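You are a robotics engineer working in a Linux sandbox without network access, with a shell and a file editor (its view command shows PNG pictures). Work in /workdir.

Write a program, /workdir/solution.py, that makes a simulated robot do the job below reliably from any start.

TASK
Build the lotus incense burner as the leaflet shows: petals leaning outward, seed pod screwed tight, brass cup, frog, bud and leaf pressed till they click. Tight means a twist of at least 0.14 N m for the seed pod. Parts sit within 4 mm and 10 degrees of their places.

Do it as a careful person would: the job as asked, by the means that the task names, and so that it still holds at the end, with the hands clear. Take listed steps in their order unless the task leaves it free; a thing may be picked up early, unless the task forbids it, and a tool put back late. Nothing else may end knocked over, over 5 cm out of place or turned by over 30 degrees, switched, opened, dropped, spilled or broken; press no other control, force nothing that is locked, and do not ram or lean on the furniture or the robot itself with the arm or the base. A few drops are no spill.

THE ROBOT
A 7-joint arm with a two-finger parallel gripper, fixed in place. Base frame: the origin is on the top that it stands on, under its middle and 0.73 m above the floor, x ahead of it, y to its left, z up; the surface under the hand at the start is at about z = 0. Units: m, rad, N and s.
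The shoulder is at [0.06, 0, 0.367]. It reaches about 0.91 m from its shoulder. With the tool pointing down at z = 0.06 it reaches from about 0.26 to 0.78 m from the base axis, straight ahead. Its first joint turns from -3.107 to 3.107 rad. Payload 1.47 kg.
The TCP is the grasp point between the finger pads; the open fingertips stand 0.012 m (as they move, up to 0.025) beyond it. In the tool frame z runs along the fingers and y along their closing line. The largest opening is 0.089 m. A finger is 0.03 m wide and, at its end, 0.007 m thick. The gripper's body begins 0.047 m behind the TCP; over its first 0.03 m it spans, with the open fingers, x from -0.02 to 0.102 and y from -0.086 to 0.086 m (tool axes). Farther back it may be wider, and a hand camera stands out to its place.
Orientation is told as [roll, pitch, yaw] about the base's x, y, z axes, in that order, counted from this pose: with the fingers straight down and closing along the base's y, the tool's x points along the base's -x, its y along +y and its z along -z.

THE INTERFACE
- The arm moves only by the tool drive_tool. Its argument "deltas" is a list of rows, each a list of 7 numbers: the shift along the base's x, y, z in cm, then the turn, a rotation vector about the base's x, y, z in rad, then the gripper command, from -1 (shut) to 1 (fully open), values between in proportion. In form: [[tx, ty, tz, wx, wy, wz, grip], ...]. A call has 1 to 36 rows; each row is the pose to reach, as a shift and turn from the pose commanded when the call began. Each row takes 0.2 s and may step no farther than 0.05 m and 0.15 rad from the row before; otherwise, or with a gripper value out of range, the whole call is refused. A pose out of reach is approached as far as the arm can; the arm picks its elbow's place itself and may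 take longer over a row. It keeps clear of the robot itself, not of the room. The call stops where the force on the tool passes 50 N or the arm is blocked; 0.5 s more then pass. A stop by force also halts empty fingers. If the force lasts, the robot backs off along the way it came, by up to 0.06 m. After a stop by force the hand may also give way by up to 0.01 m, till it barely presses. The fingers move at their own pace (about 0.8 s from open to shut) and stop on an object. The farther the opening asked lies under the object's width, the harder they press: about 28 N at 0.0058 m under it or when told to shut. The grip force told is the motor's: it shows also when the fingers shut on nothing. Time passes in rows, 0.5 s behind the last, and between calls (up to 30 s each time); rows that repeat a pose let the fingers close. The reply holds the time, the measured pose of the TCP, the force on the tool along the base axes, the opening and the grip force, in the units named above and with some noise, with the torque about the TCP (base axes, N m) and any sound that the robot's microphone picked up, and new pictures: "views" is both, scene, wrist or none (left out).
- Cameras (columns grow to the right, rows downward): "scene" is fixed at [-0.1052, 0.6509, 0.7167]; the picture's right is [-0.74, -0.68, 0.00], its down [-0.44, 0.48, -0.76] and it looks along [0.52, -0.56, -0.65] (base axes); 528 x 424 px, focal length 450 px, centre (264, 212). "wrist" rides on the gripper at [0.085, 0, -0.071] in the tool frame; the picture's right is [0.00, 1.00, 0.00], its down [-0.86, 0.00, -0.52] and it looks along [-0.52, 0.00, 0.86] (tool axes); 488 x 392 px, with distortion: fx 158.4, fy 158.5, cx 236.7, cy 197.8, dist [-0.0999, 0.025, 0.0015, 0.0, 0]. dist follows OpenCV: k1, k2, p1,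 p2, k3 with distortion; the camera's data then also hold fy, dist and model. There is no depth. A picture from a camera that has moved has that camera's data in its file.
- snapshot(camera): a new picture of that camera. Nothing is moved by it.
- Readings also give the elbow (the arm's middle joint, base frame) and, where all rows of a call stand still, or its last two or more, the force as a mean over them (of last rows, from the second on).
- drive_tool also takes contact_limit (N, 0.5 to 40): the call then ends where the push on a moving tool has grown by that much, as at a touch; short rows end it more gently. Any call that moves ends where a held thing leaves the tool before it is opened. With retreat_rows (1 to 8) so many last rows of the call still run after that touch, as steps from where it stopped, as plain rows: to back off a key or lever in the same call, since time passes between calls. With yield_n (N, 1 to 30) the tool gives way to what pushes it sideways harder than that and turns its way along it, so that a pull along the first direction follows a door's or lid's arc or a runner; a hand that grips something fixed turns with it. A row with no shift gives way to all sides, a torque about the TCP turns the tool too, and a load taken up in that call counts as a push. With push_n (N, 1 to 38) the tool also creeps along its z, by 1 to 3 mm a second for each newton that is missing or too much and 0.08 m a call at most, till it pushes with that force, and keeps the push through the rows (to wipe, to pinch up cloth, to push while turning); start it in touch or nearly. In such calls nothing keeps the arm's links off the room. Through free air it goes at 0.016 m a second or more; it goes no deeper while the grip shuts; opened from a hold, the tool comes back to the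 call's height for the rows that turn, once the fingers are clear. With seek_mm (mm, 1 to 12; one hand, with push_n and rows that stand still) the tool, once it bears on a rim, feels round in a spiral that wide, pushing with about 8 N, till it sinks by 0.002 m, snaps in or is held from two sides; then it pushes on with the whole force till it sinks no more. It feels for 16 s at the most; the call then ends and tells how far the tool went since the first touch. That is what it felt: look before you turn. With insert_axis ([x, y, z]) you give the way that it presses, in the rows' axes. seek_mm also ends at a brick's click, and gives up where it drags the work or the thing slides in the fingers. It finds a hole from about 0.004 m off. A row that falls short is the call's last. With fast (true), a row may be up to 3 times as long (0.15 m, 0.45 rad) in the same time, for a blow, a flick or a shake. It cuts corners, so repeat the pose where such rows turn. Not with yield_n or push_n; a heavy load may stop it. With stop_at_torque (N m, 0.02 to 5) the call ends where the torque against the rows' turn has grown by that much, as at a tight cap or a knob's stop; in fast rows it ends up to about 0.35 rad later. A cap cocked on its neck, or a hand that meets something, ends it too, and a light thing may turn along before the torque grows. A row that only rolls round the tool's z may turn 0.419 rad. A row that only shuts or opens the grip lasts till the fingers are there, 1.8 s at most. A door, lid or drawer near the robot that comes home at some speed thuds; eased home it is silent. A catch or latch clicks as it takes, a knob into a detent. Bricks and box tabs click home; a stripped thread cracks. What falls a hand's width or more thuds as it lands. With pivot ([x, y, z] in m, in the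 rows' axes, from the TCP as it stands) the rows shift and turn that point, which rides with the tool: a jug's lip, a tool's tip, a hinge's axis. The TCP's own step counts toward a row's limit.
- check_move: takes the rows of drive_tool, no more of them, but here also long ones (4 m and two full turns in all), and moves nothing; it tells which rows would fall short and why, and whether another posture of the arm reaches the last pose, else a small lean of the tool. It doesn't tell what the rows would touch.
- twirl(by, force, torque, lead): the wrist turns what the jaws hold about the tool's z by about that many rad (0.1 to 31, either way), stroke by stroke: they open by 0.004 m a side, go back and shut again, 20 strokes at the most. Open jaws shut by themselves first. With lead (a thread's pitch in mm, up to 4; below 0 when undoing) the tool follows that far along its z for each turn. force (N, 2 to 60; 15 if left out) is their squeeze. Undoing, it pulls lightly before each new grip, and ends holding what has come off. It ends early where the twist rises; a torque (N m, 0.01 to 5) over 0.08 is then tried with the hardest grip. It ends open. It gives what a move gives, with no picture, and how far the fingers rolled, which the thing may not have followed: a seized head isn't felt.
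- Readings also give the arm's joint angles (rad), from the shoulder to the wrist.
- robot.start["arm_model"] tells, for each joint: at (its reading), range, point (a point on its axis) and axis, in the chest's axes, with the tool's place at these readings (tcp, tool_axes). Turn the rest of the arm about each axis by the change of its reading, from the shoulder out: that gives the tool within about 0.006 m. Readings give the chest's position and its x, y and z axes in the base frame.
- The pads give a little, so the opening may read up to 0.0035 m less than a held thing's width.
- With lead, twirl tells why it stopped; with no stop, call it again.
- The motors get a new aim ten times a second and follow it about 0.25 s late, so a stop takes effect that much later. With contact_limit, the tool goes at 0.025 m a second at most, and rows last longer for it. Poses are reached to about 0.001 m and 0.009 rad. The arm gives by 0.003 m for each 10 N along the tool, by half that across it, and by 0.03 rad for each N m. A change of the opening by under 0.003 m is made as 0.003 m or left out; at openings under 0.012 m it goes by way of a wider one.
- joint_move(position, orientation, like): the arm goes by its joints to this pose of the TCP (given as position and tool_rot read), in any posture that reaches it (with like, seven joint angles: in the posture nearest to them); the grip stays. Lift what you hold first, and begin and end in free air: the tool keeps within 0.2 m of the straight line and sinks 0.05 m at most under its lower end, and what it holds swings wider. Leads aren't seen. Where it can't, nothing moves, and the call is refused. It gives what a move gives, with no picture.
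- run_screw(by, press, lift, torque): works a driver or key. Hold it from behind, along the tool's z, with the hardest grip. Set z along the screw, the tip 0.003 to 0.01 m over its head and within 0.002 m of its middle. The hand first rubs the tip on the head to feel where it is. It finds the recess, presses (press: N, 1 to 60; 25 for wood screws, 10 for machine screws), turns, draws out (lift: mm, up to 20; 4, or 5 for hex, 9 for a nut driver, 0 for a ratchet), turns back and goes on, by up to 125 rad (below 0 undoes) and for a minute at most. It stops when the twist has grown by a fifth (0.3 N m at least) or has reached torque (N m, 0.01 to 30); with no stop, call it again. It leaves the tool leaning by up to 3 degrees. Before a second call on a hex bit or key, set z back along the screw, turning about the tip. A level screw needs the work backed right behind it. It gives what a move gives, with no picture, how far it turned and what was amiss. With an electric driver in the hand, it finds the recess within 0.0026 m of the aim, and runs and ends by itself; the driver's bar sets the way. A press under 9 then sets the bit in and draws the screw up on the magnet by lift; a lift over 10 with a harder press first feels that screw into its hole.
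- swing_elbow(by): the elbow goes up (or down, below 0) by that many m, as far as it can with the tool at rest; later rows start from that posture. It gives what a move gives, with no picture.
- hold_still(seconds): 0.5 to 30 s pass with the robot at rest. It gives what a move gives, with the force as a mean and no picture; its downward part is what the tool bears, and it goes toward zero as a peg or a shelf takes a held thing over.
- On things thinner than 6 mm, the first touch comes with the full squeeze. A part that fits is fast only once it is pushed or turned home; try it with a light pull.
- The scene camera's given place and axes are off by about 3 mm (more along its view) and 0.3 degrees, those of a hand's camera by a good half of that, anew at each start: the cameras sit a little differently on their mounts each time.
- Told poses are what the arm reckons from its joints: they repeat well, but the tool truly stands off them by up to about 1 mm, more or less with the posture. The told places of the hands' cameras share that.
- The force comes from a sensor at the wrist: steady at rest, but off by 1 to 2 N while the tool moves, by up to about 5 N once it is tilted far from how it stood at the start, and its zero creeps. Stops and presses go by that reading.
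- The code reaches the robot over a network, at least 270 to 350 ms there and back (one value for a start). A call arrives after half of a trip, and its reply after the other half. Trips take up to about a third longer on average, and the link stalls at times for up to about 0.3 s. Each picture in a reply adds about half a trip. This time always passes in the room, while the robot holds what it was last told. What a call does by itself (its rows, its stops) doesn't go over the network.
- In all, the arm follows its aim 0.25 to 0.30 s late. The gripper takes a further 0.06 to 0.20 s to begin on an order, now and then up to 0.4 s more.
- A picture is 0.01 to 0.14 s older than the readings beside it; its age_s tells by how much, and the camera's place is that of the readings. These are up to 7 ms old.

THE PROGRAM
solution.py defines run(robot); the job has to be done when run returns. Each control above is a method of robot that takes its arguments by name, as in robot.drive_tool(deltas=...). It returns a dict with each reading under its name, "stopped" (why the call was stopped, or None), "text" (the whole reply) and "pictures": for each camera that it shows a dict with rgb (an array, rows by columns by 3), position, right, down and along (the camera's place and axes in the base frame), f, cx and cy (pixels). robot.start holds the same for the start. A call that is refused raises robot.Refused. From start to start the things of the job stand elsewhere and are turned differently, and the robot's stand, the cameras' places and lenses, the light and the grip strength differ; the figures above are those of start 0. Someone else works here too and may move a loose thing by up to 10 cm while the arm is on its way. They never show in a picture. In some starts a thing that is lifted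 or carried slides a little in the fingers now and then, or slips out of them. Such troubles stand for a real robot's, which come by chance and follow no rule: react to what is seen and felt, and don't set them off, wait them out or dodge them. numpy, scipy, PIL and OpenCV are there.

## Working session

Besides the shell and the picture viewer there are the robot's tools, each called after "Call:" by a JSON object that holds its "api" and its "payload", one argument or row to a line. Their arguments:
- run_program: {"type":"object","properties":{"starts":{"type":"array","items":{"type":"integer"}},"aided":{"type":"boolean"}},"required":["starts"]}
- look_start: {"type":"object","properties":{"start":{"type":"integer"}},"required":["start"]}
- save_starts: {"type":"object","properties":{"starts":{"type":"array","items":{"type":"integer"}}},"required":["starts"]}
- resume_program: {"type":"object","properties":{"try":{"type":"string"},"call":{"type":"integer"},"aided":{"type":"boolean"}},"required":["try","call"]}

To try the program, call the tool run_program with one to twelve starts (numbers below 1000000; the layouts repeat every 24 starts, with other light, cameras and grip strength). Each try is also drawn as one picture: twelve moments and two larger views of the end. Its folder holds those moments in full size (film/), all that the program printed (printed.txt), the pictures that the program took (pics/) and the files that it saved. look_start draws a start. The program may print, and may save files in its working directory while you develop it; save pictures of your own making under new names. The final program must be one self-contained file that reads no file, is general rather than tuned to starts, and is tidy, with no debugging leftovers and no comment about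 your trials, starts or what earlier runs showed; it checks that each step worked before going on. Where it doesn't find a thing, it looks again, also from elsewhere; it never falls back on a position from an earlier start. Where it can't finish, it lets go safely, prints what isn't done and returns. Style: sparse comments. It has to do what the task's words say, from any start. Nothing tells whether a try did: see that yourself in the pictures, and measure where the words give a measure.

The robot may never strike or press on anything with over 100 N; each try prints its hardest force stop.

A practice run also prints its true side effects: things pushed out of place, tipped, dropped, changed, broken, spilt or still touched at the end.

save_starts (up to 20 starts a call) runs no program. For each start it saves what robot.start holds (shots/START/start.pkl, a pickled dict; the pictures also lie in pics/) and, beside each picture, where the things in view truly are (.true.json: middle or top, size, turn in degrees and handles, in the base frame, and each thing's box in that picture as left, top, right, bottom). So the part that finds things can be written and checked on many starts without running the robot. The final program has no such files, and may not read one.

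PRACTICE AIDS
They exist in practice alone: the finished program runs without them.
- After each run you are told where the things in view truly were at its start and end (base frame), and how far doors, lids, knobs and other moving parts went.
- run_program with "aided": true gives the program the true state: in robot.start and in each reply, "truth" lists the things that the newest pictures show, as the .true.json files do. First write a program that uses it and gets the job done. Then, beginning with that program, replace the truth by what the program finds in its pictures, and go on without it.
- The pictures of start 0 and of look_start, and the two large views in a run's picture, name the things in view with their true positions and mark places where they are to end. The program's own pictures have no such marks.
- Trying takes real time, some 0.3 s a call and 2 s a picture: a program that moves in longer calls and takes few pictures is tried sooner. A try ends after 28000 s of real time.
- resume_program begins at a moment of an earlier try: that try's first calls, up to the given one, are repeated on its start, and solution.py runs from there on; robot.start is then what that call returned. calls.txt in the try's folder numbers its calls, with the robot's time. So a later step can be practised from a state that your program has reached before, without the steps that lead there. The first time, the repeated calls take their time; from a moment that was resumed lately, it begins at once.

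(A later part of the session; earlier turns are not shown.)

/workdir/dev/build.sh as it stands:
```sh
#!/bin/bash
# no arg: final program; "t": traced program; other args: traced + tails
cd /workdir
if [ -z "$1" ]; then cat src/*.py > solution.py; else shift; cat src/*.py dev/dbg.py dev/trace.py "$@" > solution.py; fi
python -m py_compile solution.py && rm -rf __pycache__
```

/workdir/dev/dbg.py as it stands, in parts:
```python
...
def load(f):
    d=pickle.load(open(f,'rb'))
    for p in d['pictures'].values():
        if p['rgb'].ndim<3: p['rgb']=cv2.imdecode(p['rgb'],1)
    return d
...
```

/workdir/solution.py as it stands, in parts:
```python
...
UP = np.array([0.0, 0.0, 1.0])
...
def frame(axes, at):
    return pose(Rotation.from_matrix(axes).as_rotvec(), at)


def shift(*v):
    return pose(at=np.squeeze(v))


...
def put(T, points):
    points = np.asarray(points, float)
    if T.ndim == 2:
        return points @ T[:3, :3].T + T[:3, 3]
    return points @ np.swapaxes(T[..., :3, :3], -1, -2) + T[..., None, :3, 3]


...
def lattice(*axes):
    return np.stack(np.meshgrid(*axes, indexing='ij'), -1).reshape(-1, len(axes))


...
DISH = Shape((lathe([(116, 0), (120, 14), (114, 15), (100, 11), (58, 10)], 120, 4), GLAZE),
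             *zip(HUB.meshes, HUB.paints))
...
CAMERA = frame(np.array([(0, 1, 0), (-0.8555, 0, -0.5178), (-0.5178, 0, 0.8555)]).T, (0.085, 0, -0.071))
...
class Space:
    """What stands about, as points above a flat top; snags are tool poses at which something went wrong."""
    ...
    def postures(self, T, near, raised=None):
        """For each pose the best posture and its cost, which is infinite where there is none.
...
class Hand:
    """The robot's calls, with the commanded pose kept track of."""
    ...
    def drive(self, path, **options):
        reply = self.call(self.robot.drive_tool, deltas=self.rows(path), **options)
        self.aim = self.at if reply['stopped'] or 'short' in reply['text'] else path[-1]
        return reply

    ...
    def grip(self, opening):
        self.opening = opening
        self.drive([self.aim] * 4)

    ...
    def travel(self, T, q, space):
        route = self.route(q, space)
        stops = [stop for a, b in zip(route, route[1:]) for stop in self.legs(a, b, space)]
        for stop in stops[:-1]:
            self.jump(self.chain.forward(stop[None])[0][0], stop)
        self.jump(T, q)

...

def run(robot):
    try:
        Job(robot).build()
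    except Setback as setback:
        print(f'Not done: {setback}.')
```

View /workdir/view/frog159.png

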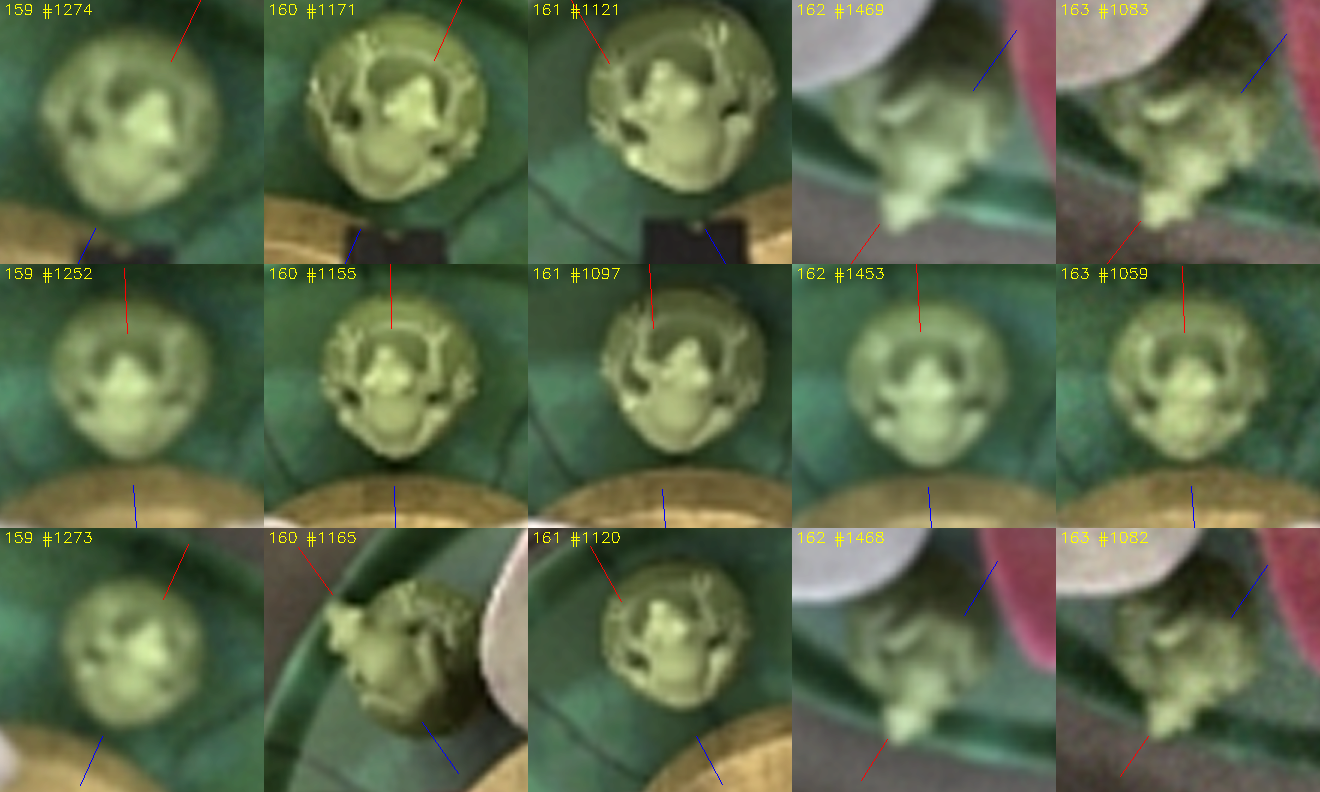

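View /workdir/view/frog154.png

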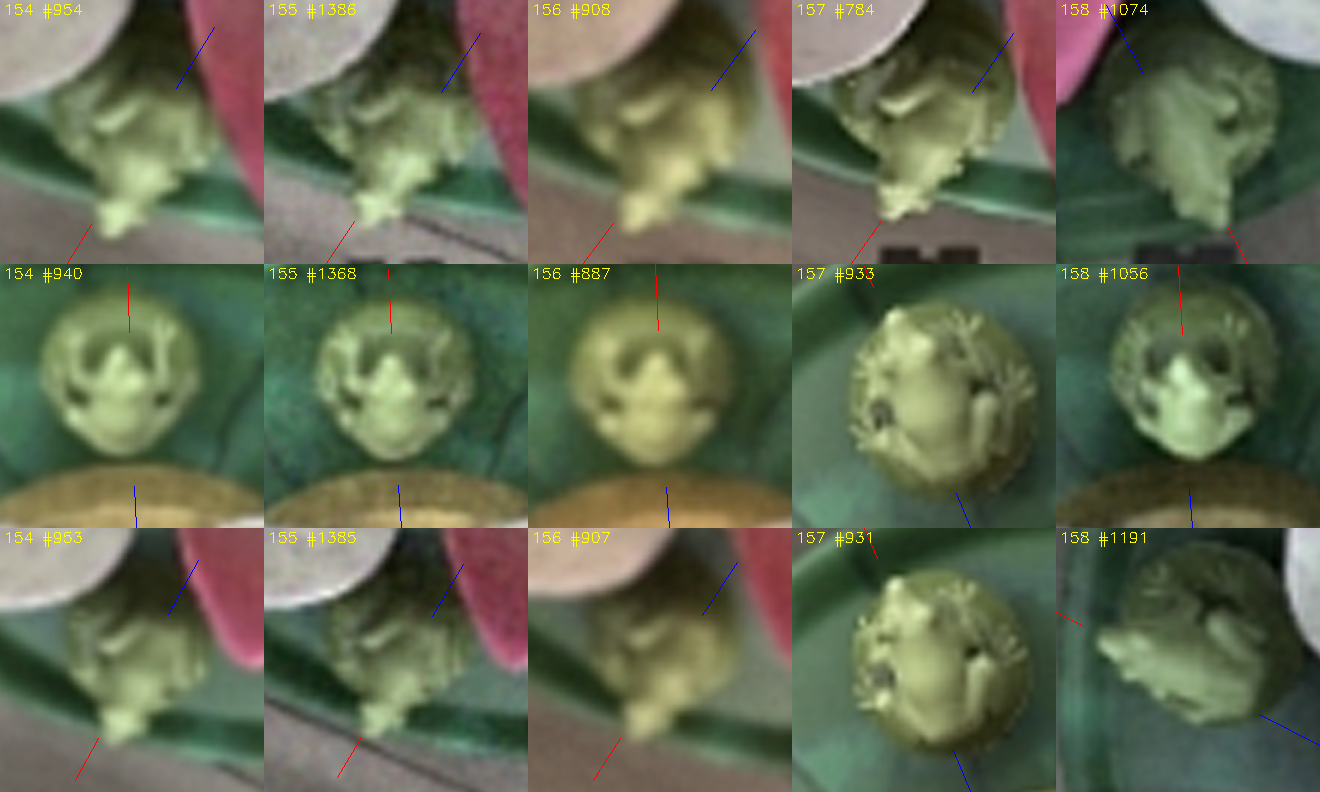

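```bash
cd /workdir; grep -h -B2 "stopped on its way" runs/03[68]*/log.txt runs/04[0-2]*/log.txt | cut -c1-230 | head -40; sed -n '1090,1140p' runs/044_start161/calls.txt | awk '{printf "%s:%s:%s  ",$1,$2,$4}'; echo; ls runs/044_start161/pics | grep -E "^1[01][0-9][0-9]_wrist.png" | tail -45 | tr '\n' ' '
```

```text
  refused 103,-264,356 > 126,-274,370 q -69,154,-213,234,96,299,293
     out of reach, approached as far as the arm can: row 1 (row 1: the arm would meet the robot's body; short by 0.009 m and 0.035 rad)
! #108 c314 advance the arm was stopped on its way
--
  held #390 w53.6 s0.78 0.5,-0.4,19.0 1,-1,1
     heard: thud stopped: the held thing left the tool; the commanded pose is now the measured one
! #390 c1044 advance the arm was stopped on its way
--
  grow 5 150
     heard: thud stopped: the held thing left the tool; the commanded pose is now the measured one
! #37 c110 advance the arm was stopped on its way
--
  refused 240,71,130 > 226,49,122 q -135,-47,132,289,-222,-58,230
     out of reach, approached as far as the arm can: row 1 (row 1: the arm would meet the robot's body; short by 0.008 m and 0.035 rad)
! #270 c745 advance the arm was stopped on its way
--
  refused 213,129,123 > 194,112,119 q -112,-41,136,293,-210,-57,227
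     out of reach, approached as far as the arm can: row 1 (row 1: the arm would meet the robot's body; short by 0.009 m and 0.017 rad)
! #291 c831 advance the arm was stopped on its way
--
  refused 296,-38,135 > 269,-57,130 q -142,-54,123,288,-232,-31,245
     out of reach, approached as far as the arm can: row 1 (row 1: the arm would meet the robot's body; short by 0.007 m and 0.017 rad)
! #301 c869 advance the arm was stopped on its way
--
  refused 215,72,134 > 225,49,121 q -134,-46,131,289,-223,-57,231
     out of reach, approached as far as the arm can: row 1 (row 1: the arm would meet the robot's body; short by 0.008 m and 0.035 rad)
! #322 c950 advance the arm was stopped on its way
--
  refused 226,59,146 > 225,49,122 q -125,-54,126,293,-216,-59,222
     out of reach, approached as far as the arm can: row 1 (row 1: the arm would meet the robot's body; short by 0.009 m and 0.017 rad)
! #325 c964 advance the arm was stopped on its way
--
  held #268 w45.4 s0.90 -12.4,0.0,22.8 0,1,0
     heard: thud stopped: the held thing left the tool; the commanded pose is now the measured one
! #268 c795 advance the arm was stopped on its way
1090:2360.5:drive_tool  1091:2364.6:joint_move  1092:2364.9:check_move  1093:2367.3:drive_tool  1094:2368.4:drive_tool  1095:2371.5:drive_tool  1096:2375.0:drive_tool  1097:2376.0:drive_tool  1098:2378.3:drive_tool  1099:2380.4:drive_tool  1100:2382.2:drive_tool  1101:2384.2:joint_move  1102:2385.9:joint_move  1103:2387.7:joint_move  1104:2389.4:joint_move  1105:2390.4:drive_tool  1106:2391.0:check_move  1107:2393.8:drive_tool  1108:2396.1:drive_tool  1109:2397.6:drive_tool  1110:2402.3:drive_tool  1111:2404.6:drive_tool  1112:2406.8:drive_tool  1113:2408.4:drive_tool  1114:2410.5:joint_move  1115:2411.6:drive_tool  1116:2413.6:joint_move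  1117:2414.6:drive_tool  1118:2418.3:joint_move  1119:2418.6:check_move  1120:2420.9:drive_tool  1121:2422.0:drive_tool  1122:2425.3:drive_tool  1123:2428.4:drive_tool  1124:2430.1:drive_tool  1125:2431.7:drive_tool  1126:2434.2:drive_tool  1127:2436.1:drive_tool  1128:2438.9:drive_tool  1129:2442.1:joint_move  1130:2444.0:drive_tool  1131:2445.9:joint_move  1132:2447.0:drive_tool  1133:2450.8:joint_move  1134:2451.1:check_move  1135:2453.2:drive_tool  1136:2454.3:drive_tool  1137:2457.4:drive_tool  1138:2460.7:drive_tool  1139:2461.7:drive_tool  1140:2464.0:drive_tool  
1059_wrist.png 1061_wrist.png 1063_wrist.png 1065_wrist.png 1070_wrist.png 1071_wrist.png 1075_wrist.png 1078_wrist.png 1088_wrist.png 1090_wrist.png 1091_wrist.png 1093_wrist.png 1094_wrist.png 1097_wrist.png 1105_wrist.png 1108_wrist.png 1111_wrist.png 1114_wrist.png 1120_wrist.png 1121_wrist.png 1130_wrist.png 1132_wrist.png 1136_wrist.png 1137_wrist.png 1139_wrist.png 1143_wrist.png 1147_wrist.png 1149_wrist.png 1150_wrist.png 1152_wrist.png 1155_wrist.png 1157_wrist.png 1159_wrist.png 1163_wrist.png 1165_wrist.png 1175_wrist.png 1177_wrist.png 1181_wrist.png 1182_wrist.png 1184_wrist.png 1187_wrist.png 1192_wrist.png 1194_wrist.png 1195_wrist.png 1197_wrist.png 
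```

```bash
cd /workdir && grep -n "stopped\|jump" dev/trace.py | cut -c1-260; for s in 161 162; do awk -v s=$s 'NR>1 && $4=="joint_move" && $2-p>9 {print s,$1,$2,$2-p} {p=$2}' runs/044_start$s/calls.txt | head -20; done
```

```text
45:        log(f'   #{n[0]-1} h{r[2,3]*1000:.1f}',F(put(R,low)[:2]),'r',F(rotvec(R)[:2 if p.kind.round else 3],1/DEG),f's{K.ss*100:.0f} f{K.fs*100:.0f}/{K.fv:.0f} F',I(K.hand.force,1),f'L{K.lim}' if K.hand.reply['stopped'] else '')
63:        if H.opening==0 and H.width<.002 and k.get('contact_limit') and r['stopped']: log('    press',k['contact_limit'],F(H.at[:3,3]-fingertip(0)*UP),'F',I(H.force,1))
67:        x=[l[:130] for l in extra(reply) if l and not l.startswith(('stopped in row','mean force','picture','wrist','scene','pics','age','strokes','stops so far'))]
161 34 81.2 20.3
161 151 403.8 13.2
161 157 432.5 21
161 274 664.2 14.3
161 304 755.5 13.7
161 422 1009.3 21.8
161 489 1150.9 11.5
161 524 1239.0 22.3
162 28 77.5 21.3
162 168 462.4 16.3
162 222 583.5 15
162 226 611.1 23.3
162 234 640.8 18.3
162 328 845.9 11.3
162 402 1014.5 21.9
162 408 1035.2 13
162 523 1281.2 20.3
162 832 1915.7 17.4
162 863 1993.2 17.7
```

```bash
cd /workdir && cp solution.py dev/final_044.py && cmp solution.py runs/044_start161/solution.py && cat runs/044_start161/pics/1120_wrist.json && echo && python - <<'E'
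import json
p=json.load(open('/workdir/runs/044_start161/pics/1120_wrist.json'))
tail=f'''

def run(robot):
    hand = Hand(robot)
    p = {p!r}
    T = frame(np.stack([p[k] for k in ('right', 'down', 'along')], 1), p['position']) @ inv(CAMERA)
    T[:3, :3] = Rotation.from_matrix(T[:3, :3]).as_matrix()
    space = Space(hand.chain, [put(shift(0.289, 0.122, 0), DISH.points), np.array([0.289, 0.122, 0]) + lattice((-0.04, 0, 0.04), (-0.04, 0, 0.04), (0.05, 0.1))])
    hand.grip(0.05)
    for up in (0.06, 0.02, 0.0):
        try:
            goal = shift(up * UP) @ T
            q, cost = space.postures(goal[None], hand.q)
            hand.travel(goal, q[0], space)
        except Setback as e:
            print(e)
        reply = hand.drive([hand.aim], views='wrist')
        print([t for t in reply.get('truth', []) if 'frog' in str(t) or 'dish' in str(t)])
'''
open('/workdir/solution.py','a').write(tail)
E
python -m py_compile solution.py && rm -rf __pycache__; tail -2 runs/044_start161/calls.txt
```

```text
{"position": [0.1498, 0.1582, 0.237], "right": [0.4994, 0.8663, 0.0025], "down": [0.8078, -0.4668, 0.3601], "along": [0.3131, -0.1778, -0.933], "f": 158.4, "cx": 236.7, "cy": 197.8, "fy": 158.5, "dist": [-0.0999, 0.025, 0.0015, 0.0, 0], "model": "radial", "age_s": 0.025}
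1160 2500.9 s drive_tool
1161 2503.2 s drive_tool
```

Call:
{"api": "resume_program", "payload": {
  "try": "044_start161",
  "call": 1161,
  "aided": true
}}

```text
start 161: the program ran to its end; ended at 2480 s after 12 calls; force stops 0; side effects: none; picture: runs/045_start161/film.png
truly, at the start (base frame, m): lotus leaf dish middle [0.277, 0.115, 0.028], turned -91.0 degrees; small pink petal middle [0.518, -0.126, 0.005], turned 26.0 degrees; small pink petal middle [0.415, -0.093, 0.005], turned 71.0 degrees; small pink petal middle [0.154, -0.343, 0.005], turned -95.0 degrees; small pink petal middle [0.409, -0.285, 0.005], turned -149.0 degrees; small pink petal middle [0.342, -0.294, 0.005], turned -168.0 degrees; large white petal middle [0.479, 0.469, 0.006], turned 25.0 degrees; large white petal middle [0.41, 0.297, 0.006], turned 2.0 degrees; large white petal middle [0.282, 0.487, 0.024], turned -77.0 degrees; large white petal middle [0.407, 0.381, 0.006], turned -163.0 degrees; large white petal middle [0.362, 0.561, 0.006], turned -107.0 degrees; incense cone middle [0.403, -0.167, 0.017], turned -80.0 degrees; seed pod middle [0.308, -0.074, 0.041], turned 90.0 degrees; brass incense cup middle [0.434, -0.219, 0.01], turned -27.0 degrees; lotus bud middle [0.307, -0.187, 0.066], turned -91.0 degrees; lotus leaf middle [-0.013, 0.347, 0.016], turned -137.0 degrees
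truly, at the end (base frame, m): lotus leaf dish middle [0.289, 0.123, 0.028], turned -93.0 degrees; small pink petal middle [0.317, 0.101, 0.06], turned -39.0 degrees; small pink petal middle [0.276, 0.089, 0.06], turned -111.0 degrees; small pink petal middle [0.253, 0.125, 0.06], turned 177.0 degrees; small pink petal middle [0.319, 0.142, 0.06], turned 33.0 degrees; small pink petal middle [0.28, 0.158, 0.06], turned 105.0 degrees; large white petal middle [0.235, 0.087, 0.044], turned -147.0 degrees; large white petal middle [0.354, 0.12, 0.044], turned -3.0 degrees; large white petal middle [0.312, 0.184, 0.044], turned 69.0 degrees; large white petal middle [0.238, 0.163, 0.044], turned 141.0 degrees; large white petal middle [0.309, 0.049, 0.021], turned -75.0 degrees; incense cone middle [0.288, 0.123, 0.105], turned -33.0 degrees; seed pod middle [0.289, 0.123, 0.062], turned 124.0 degrees; brass incense cup middle [0.289, 0.123, 0.086], turned 44.0 degrees; lotus bud middle [0.362, 0.065, 0.072], turned -136.0 degrees; lotus leaf middle [0.367, 0.174, 0.056], turned 56.0 degrees
[{'name': 'lotus leaf dish', 'centre': [0.289, 0.123, 0.028], 'size': [0.24, 0.24, 0.055], 'yaw': -93.0, 'tilt': 0, 'foot_top_z': [0.0, 0.055]}]
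[{'name': 'lotus leaf dish', 'centre': [0.289, 0.123, 0.028], 'size': [0.24, 0.24, 0.055], 'yaw': -93.0, 'tilt': 0, 'foot_top_z': [0.0, 0.055]}]
[{'name': 'lotus leaf dish', 'centre': [0.289, 0.123, 0.028], 'size': [0.24, 0.24, 0.055], 'yaw': -93.0, 'tilt': 0, 'foot_top_z': [0.0, 0.055]}]
```

```bash
cd /workdir && cp solution.py dev/measure_045.py && cp dev/final_044.py solution.py && cmp solution.py runs/044_start154/solution.py && echo restored; ls runs/045_start161 runs/045_start161/pics | tail -20; tail -14 runs/045_start161/calls.txt; wc -l runs/04[45]_start161/calls.txt
```

```text
restored
runs/045_start161:
calls.txt
film
film.png
pics
printed.txt
solution.py

runs/045_start161/pics:
1233_wrist.json
1233_wrist.png
1237_wrist.json
1237_wrist.png
1240_wrist.json
1240_wrist.png
1160 2459.3 s drive_tool
1161 2461.7 s drive_tool
1162 2463.9 s drive_tool
1163 2465.8 s joint_move
1164 2467.3 s joint_move
1165 2468.7 s joint_move
1166 2469.8 s drive_tool
1167 2471.6 s joint_move
1168 2473.0 s joint_move
1169 2474.4 s joint_move
1170 2475.5 s drive_tool
1171 2476.9 s joint_move
1172 2478.3 s joint_move
1173 2479.4 s drive_tool
 1161 runs/044_start161/calls.txt
 1173 runs/045_start161/calls.txt
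 2334 total
```

View /workdir/runs/045_start161/film.png

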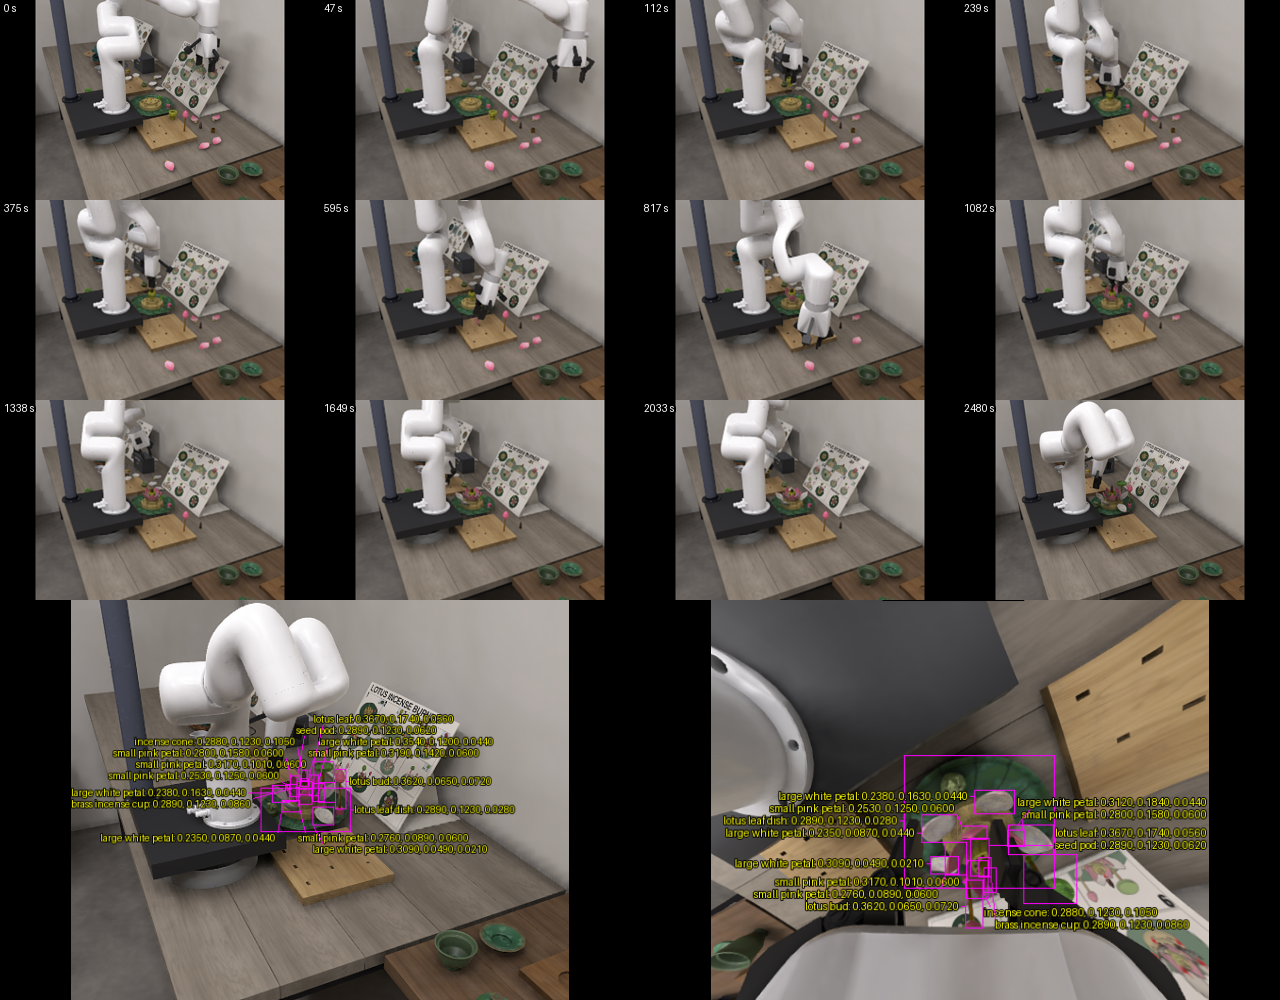

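```bash
cd /workdir && for s in 154 155 156 157 158 159 160 161 162 163; do cmp solution.py runs/044_start$s/solution.py || echo DIFF $s; done; python -m py_compile solution.py && rm -rf __pycache__; tail -6 solution.py; grep -nE "open\(|pickle|truth|imwrite" solution.py | grep -v "\.open"; grep -l "Not done\|does not click\|does not come tight" runs/044_*/printed.txt
```

```text
def run(robot):
    try:
        Job(robot).build()
    except Setback as setback:
        print(f'Not done: {setback}.')
```

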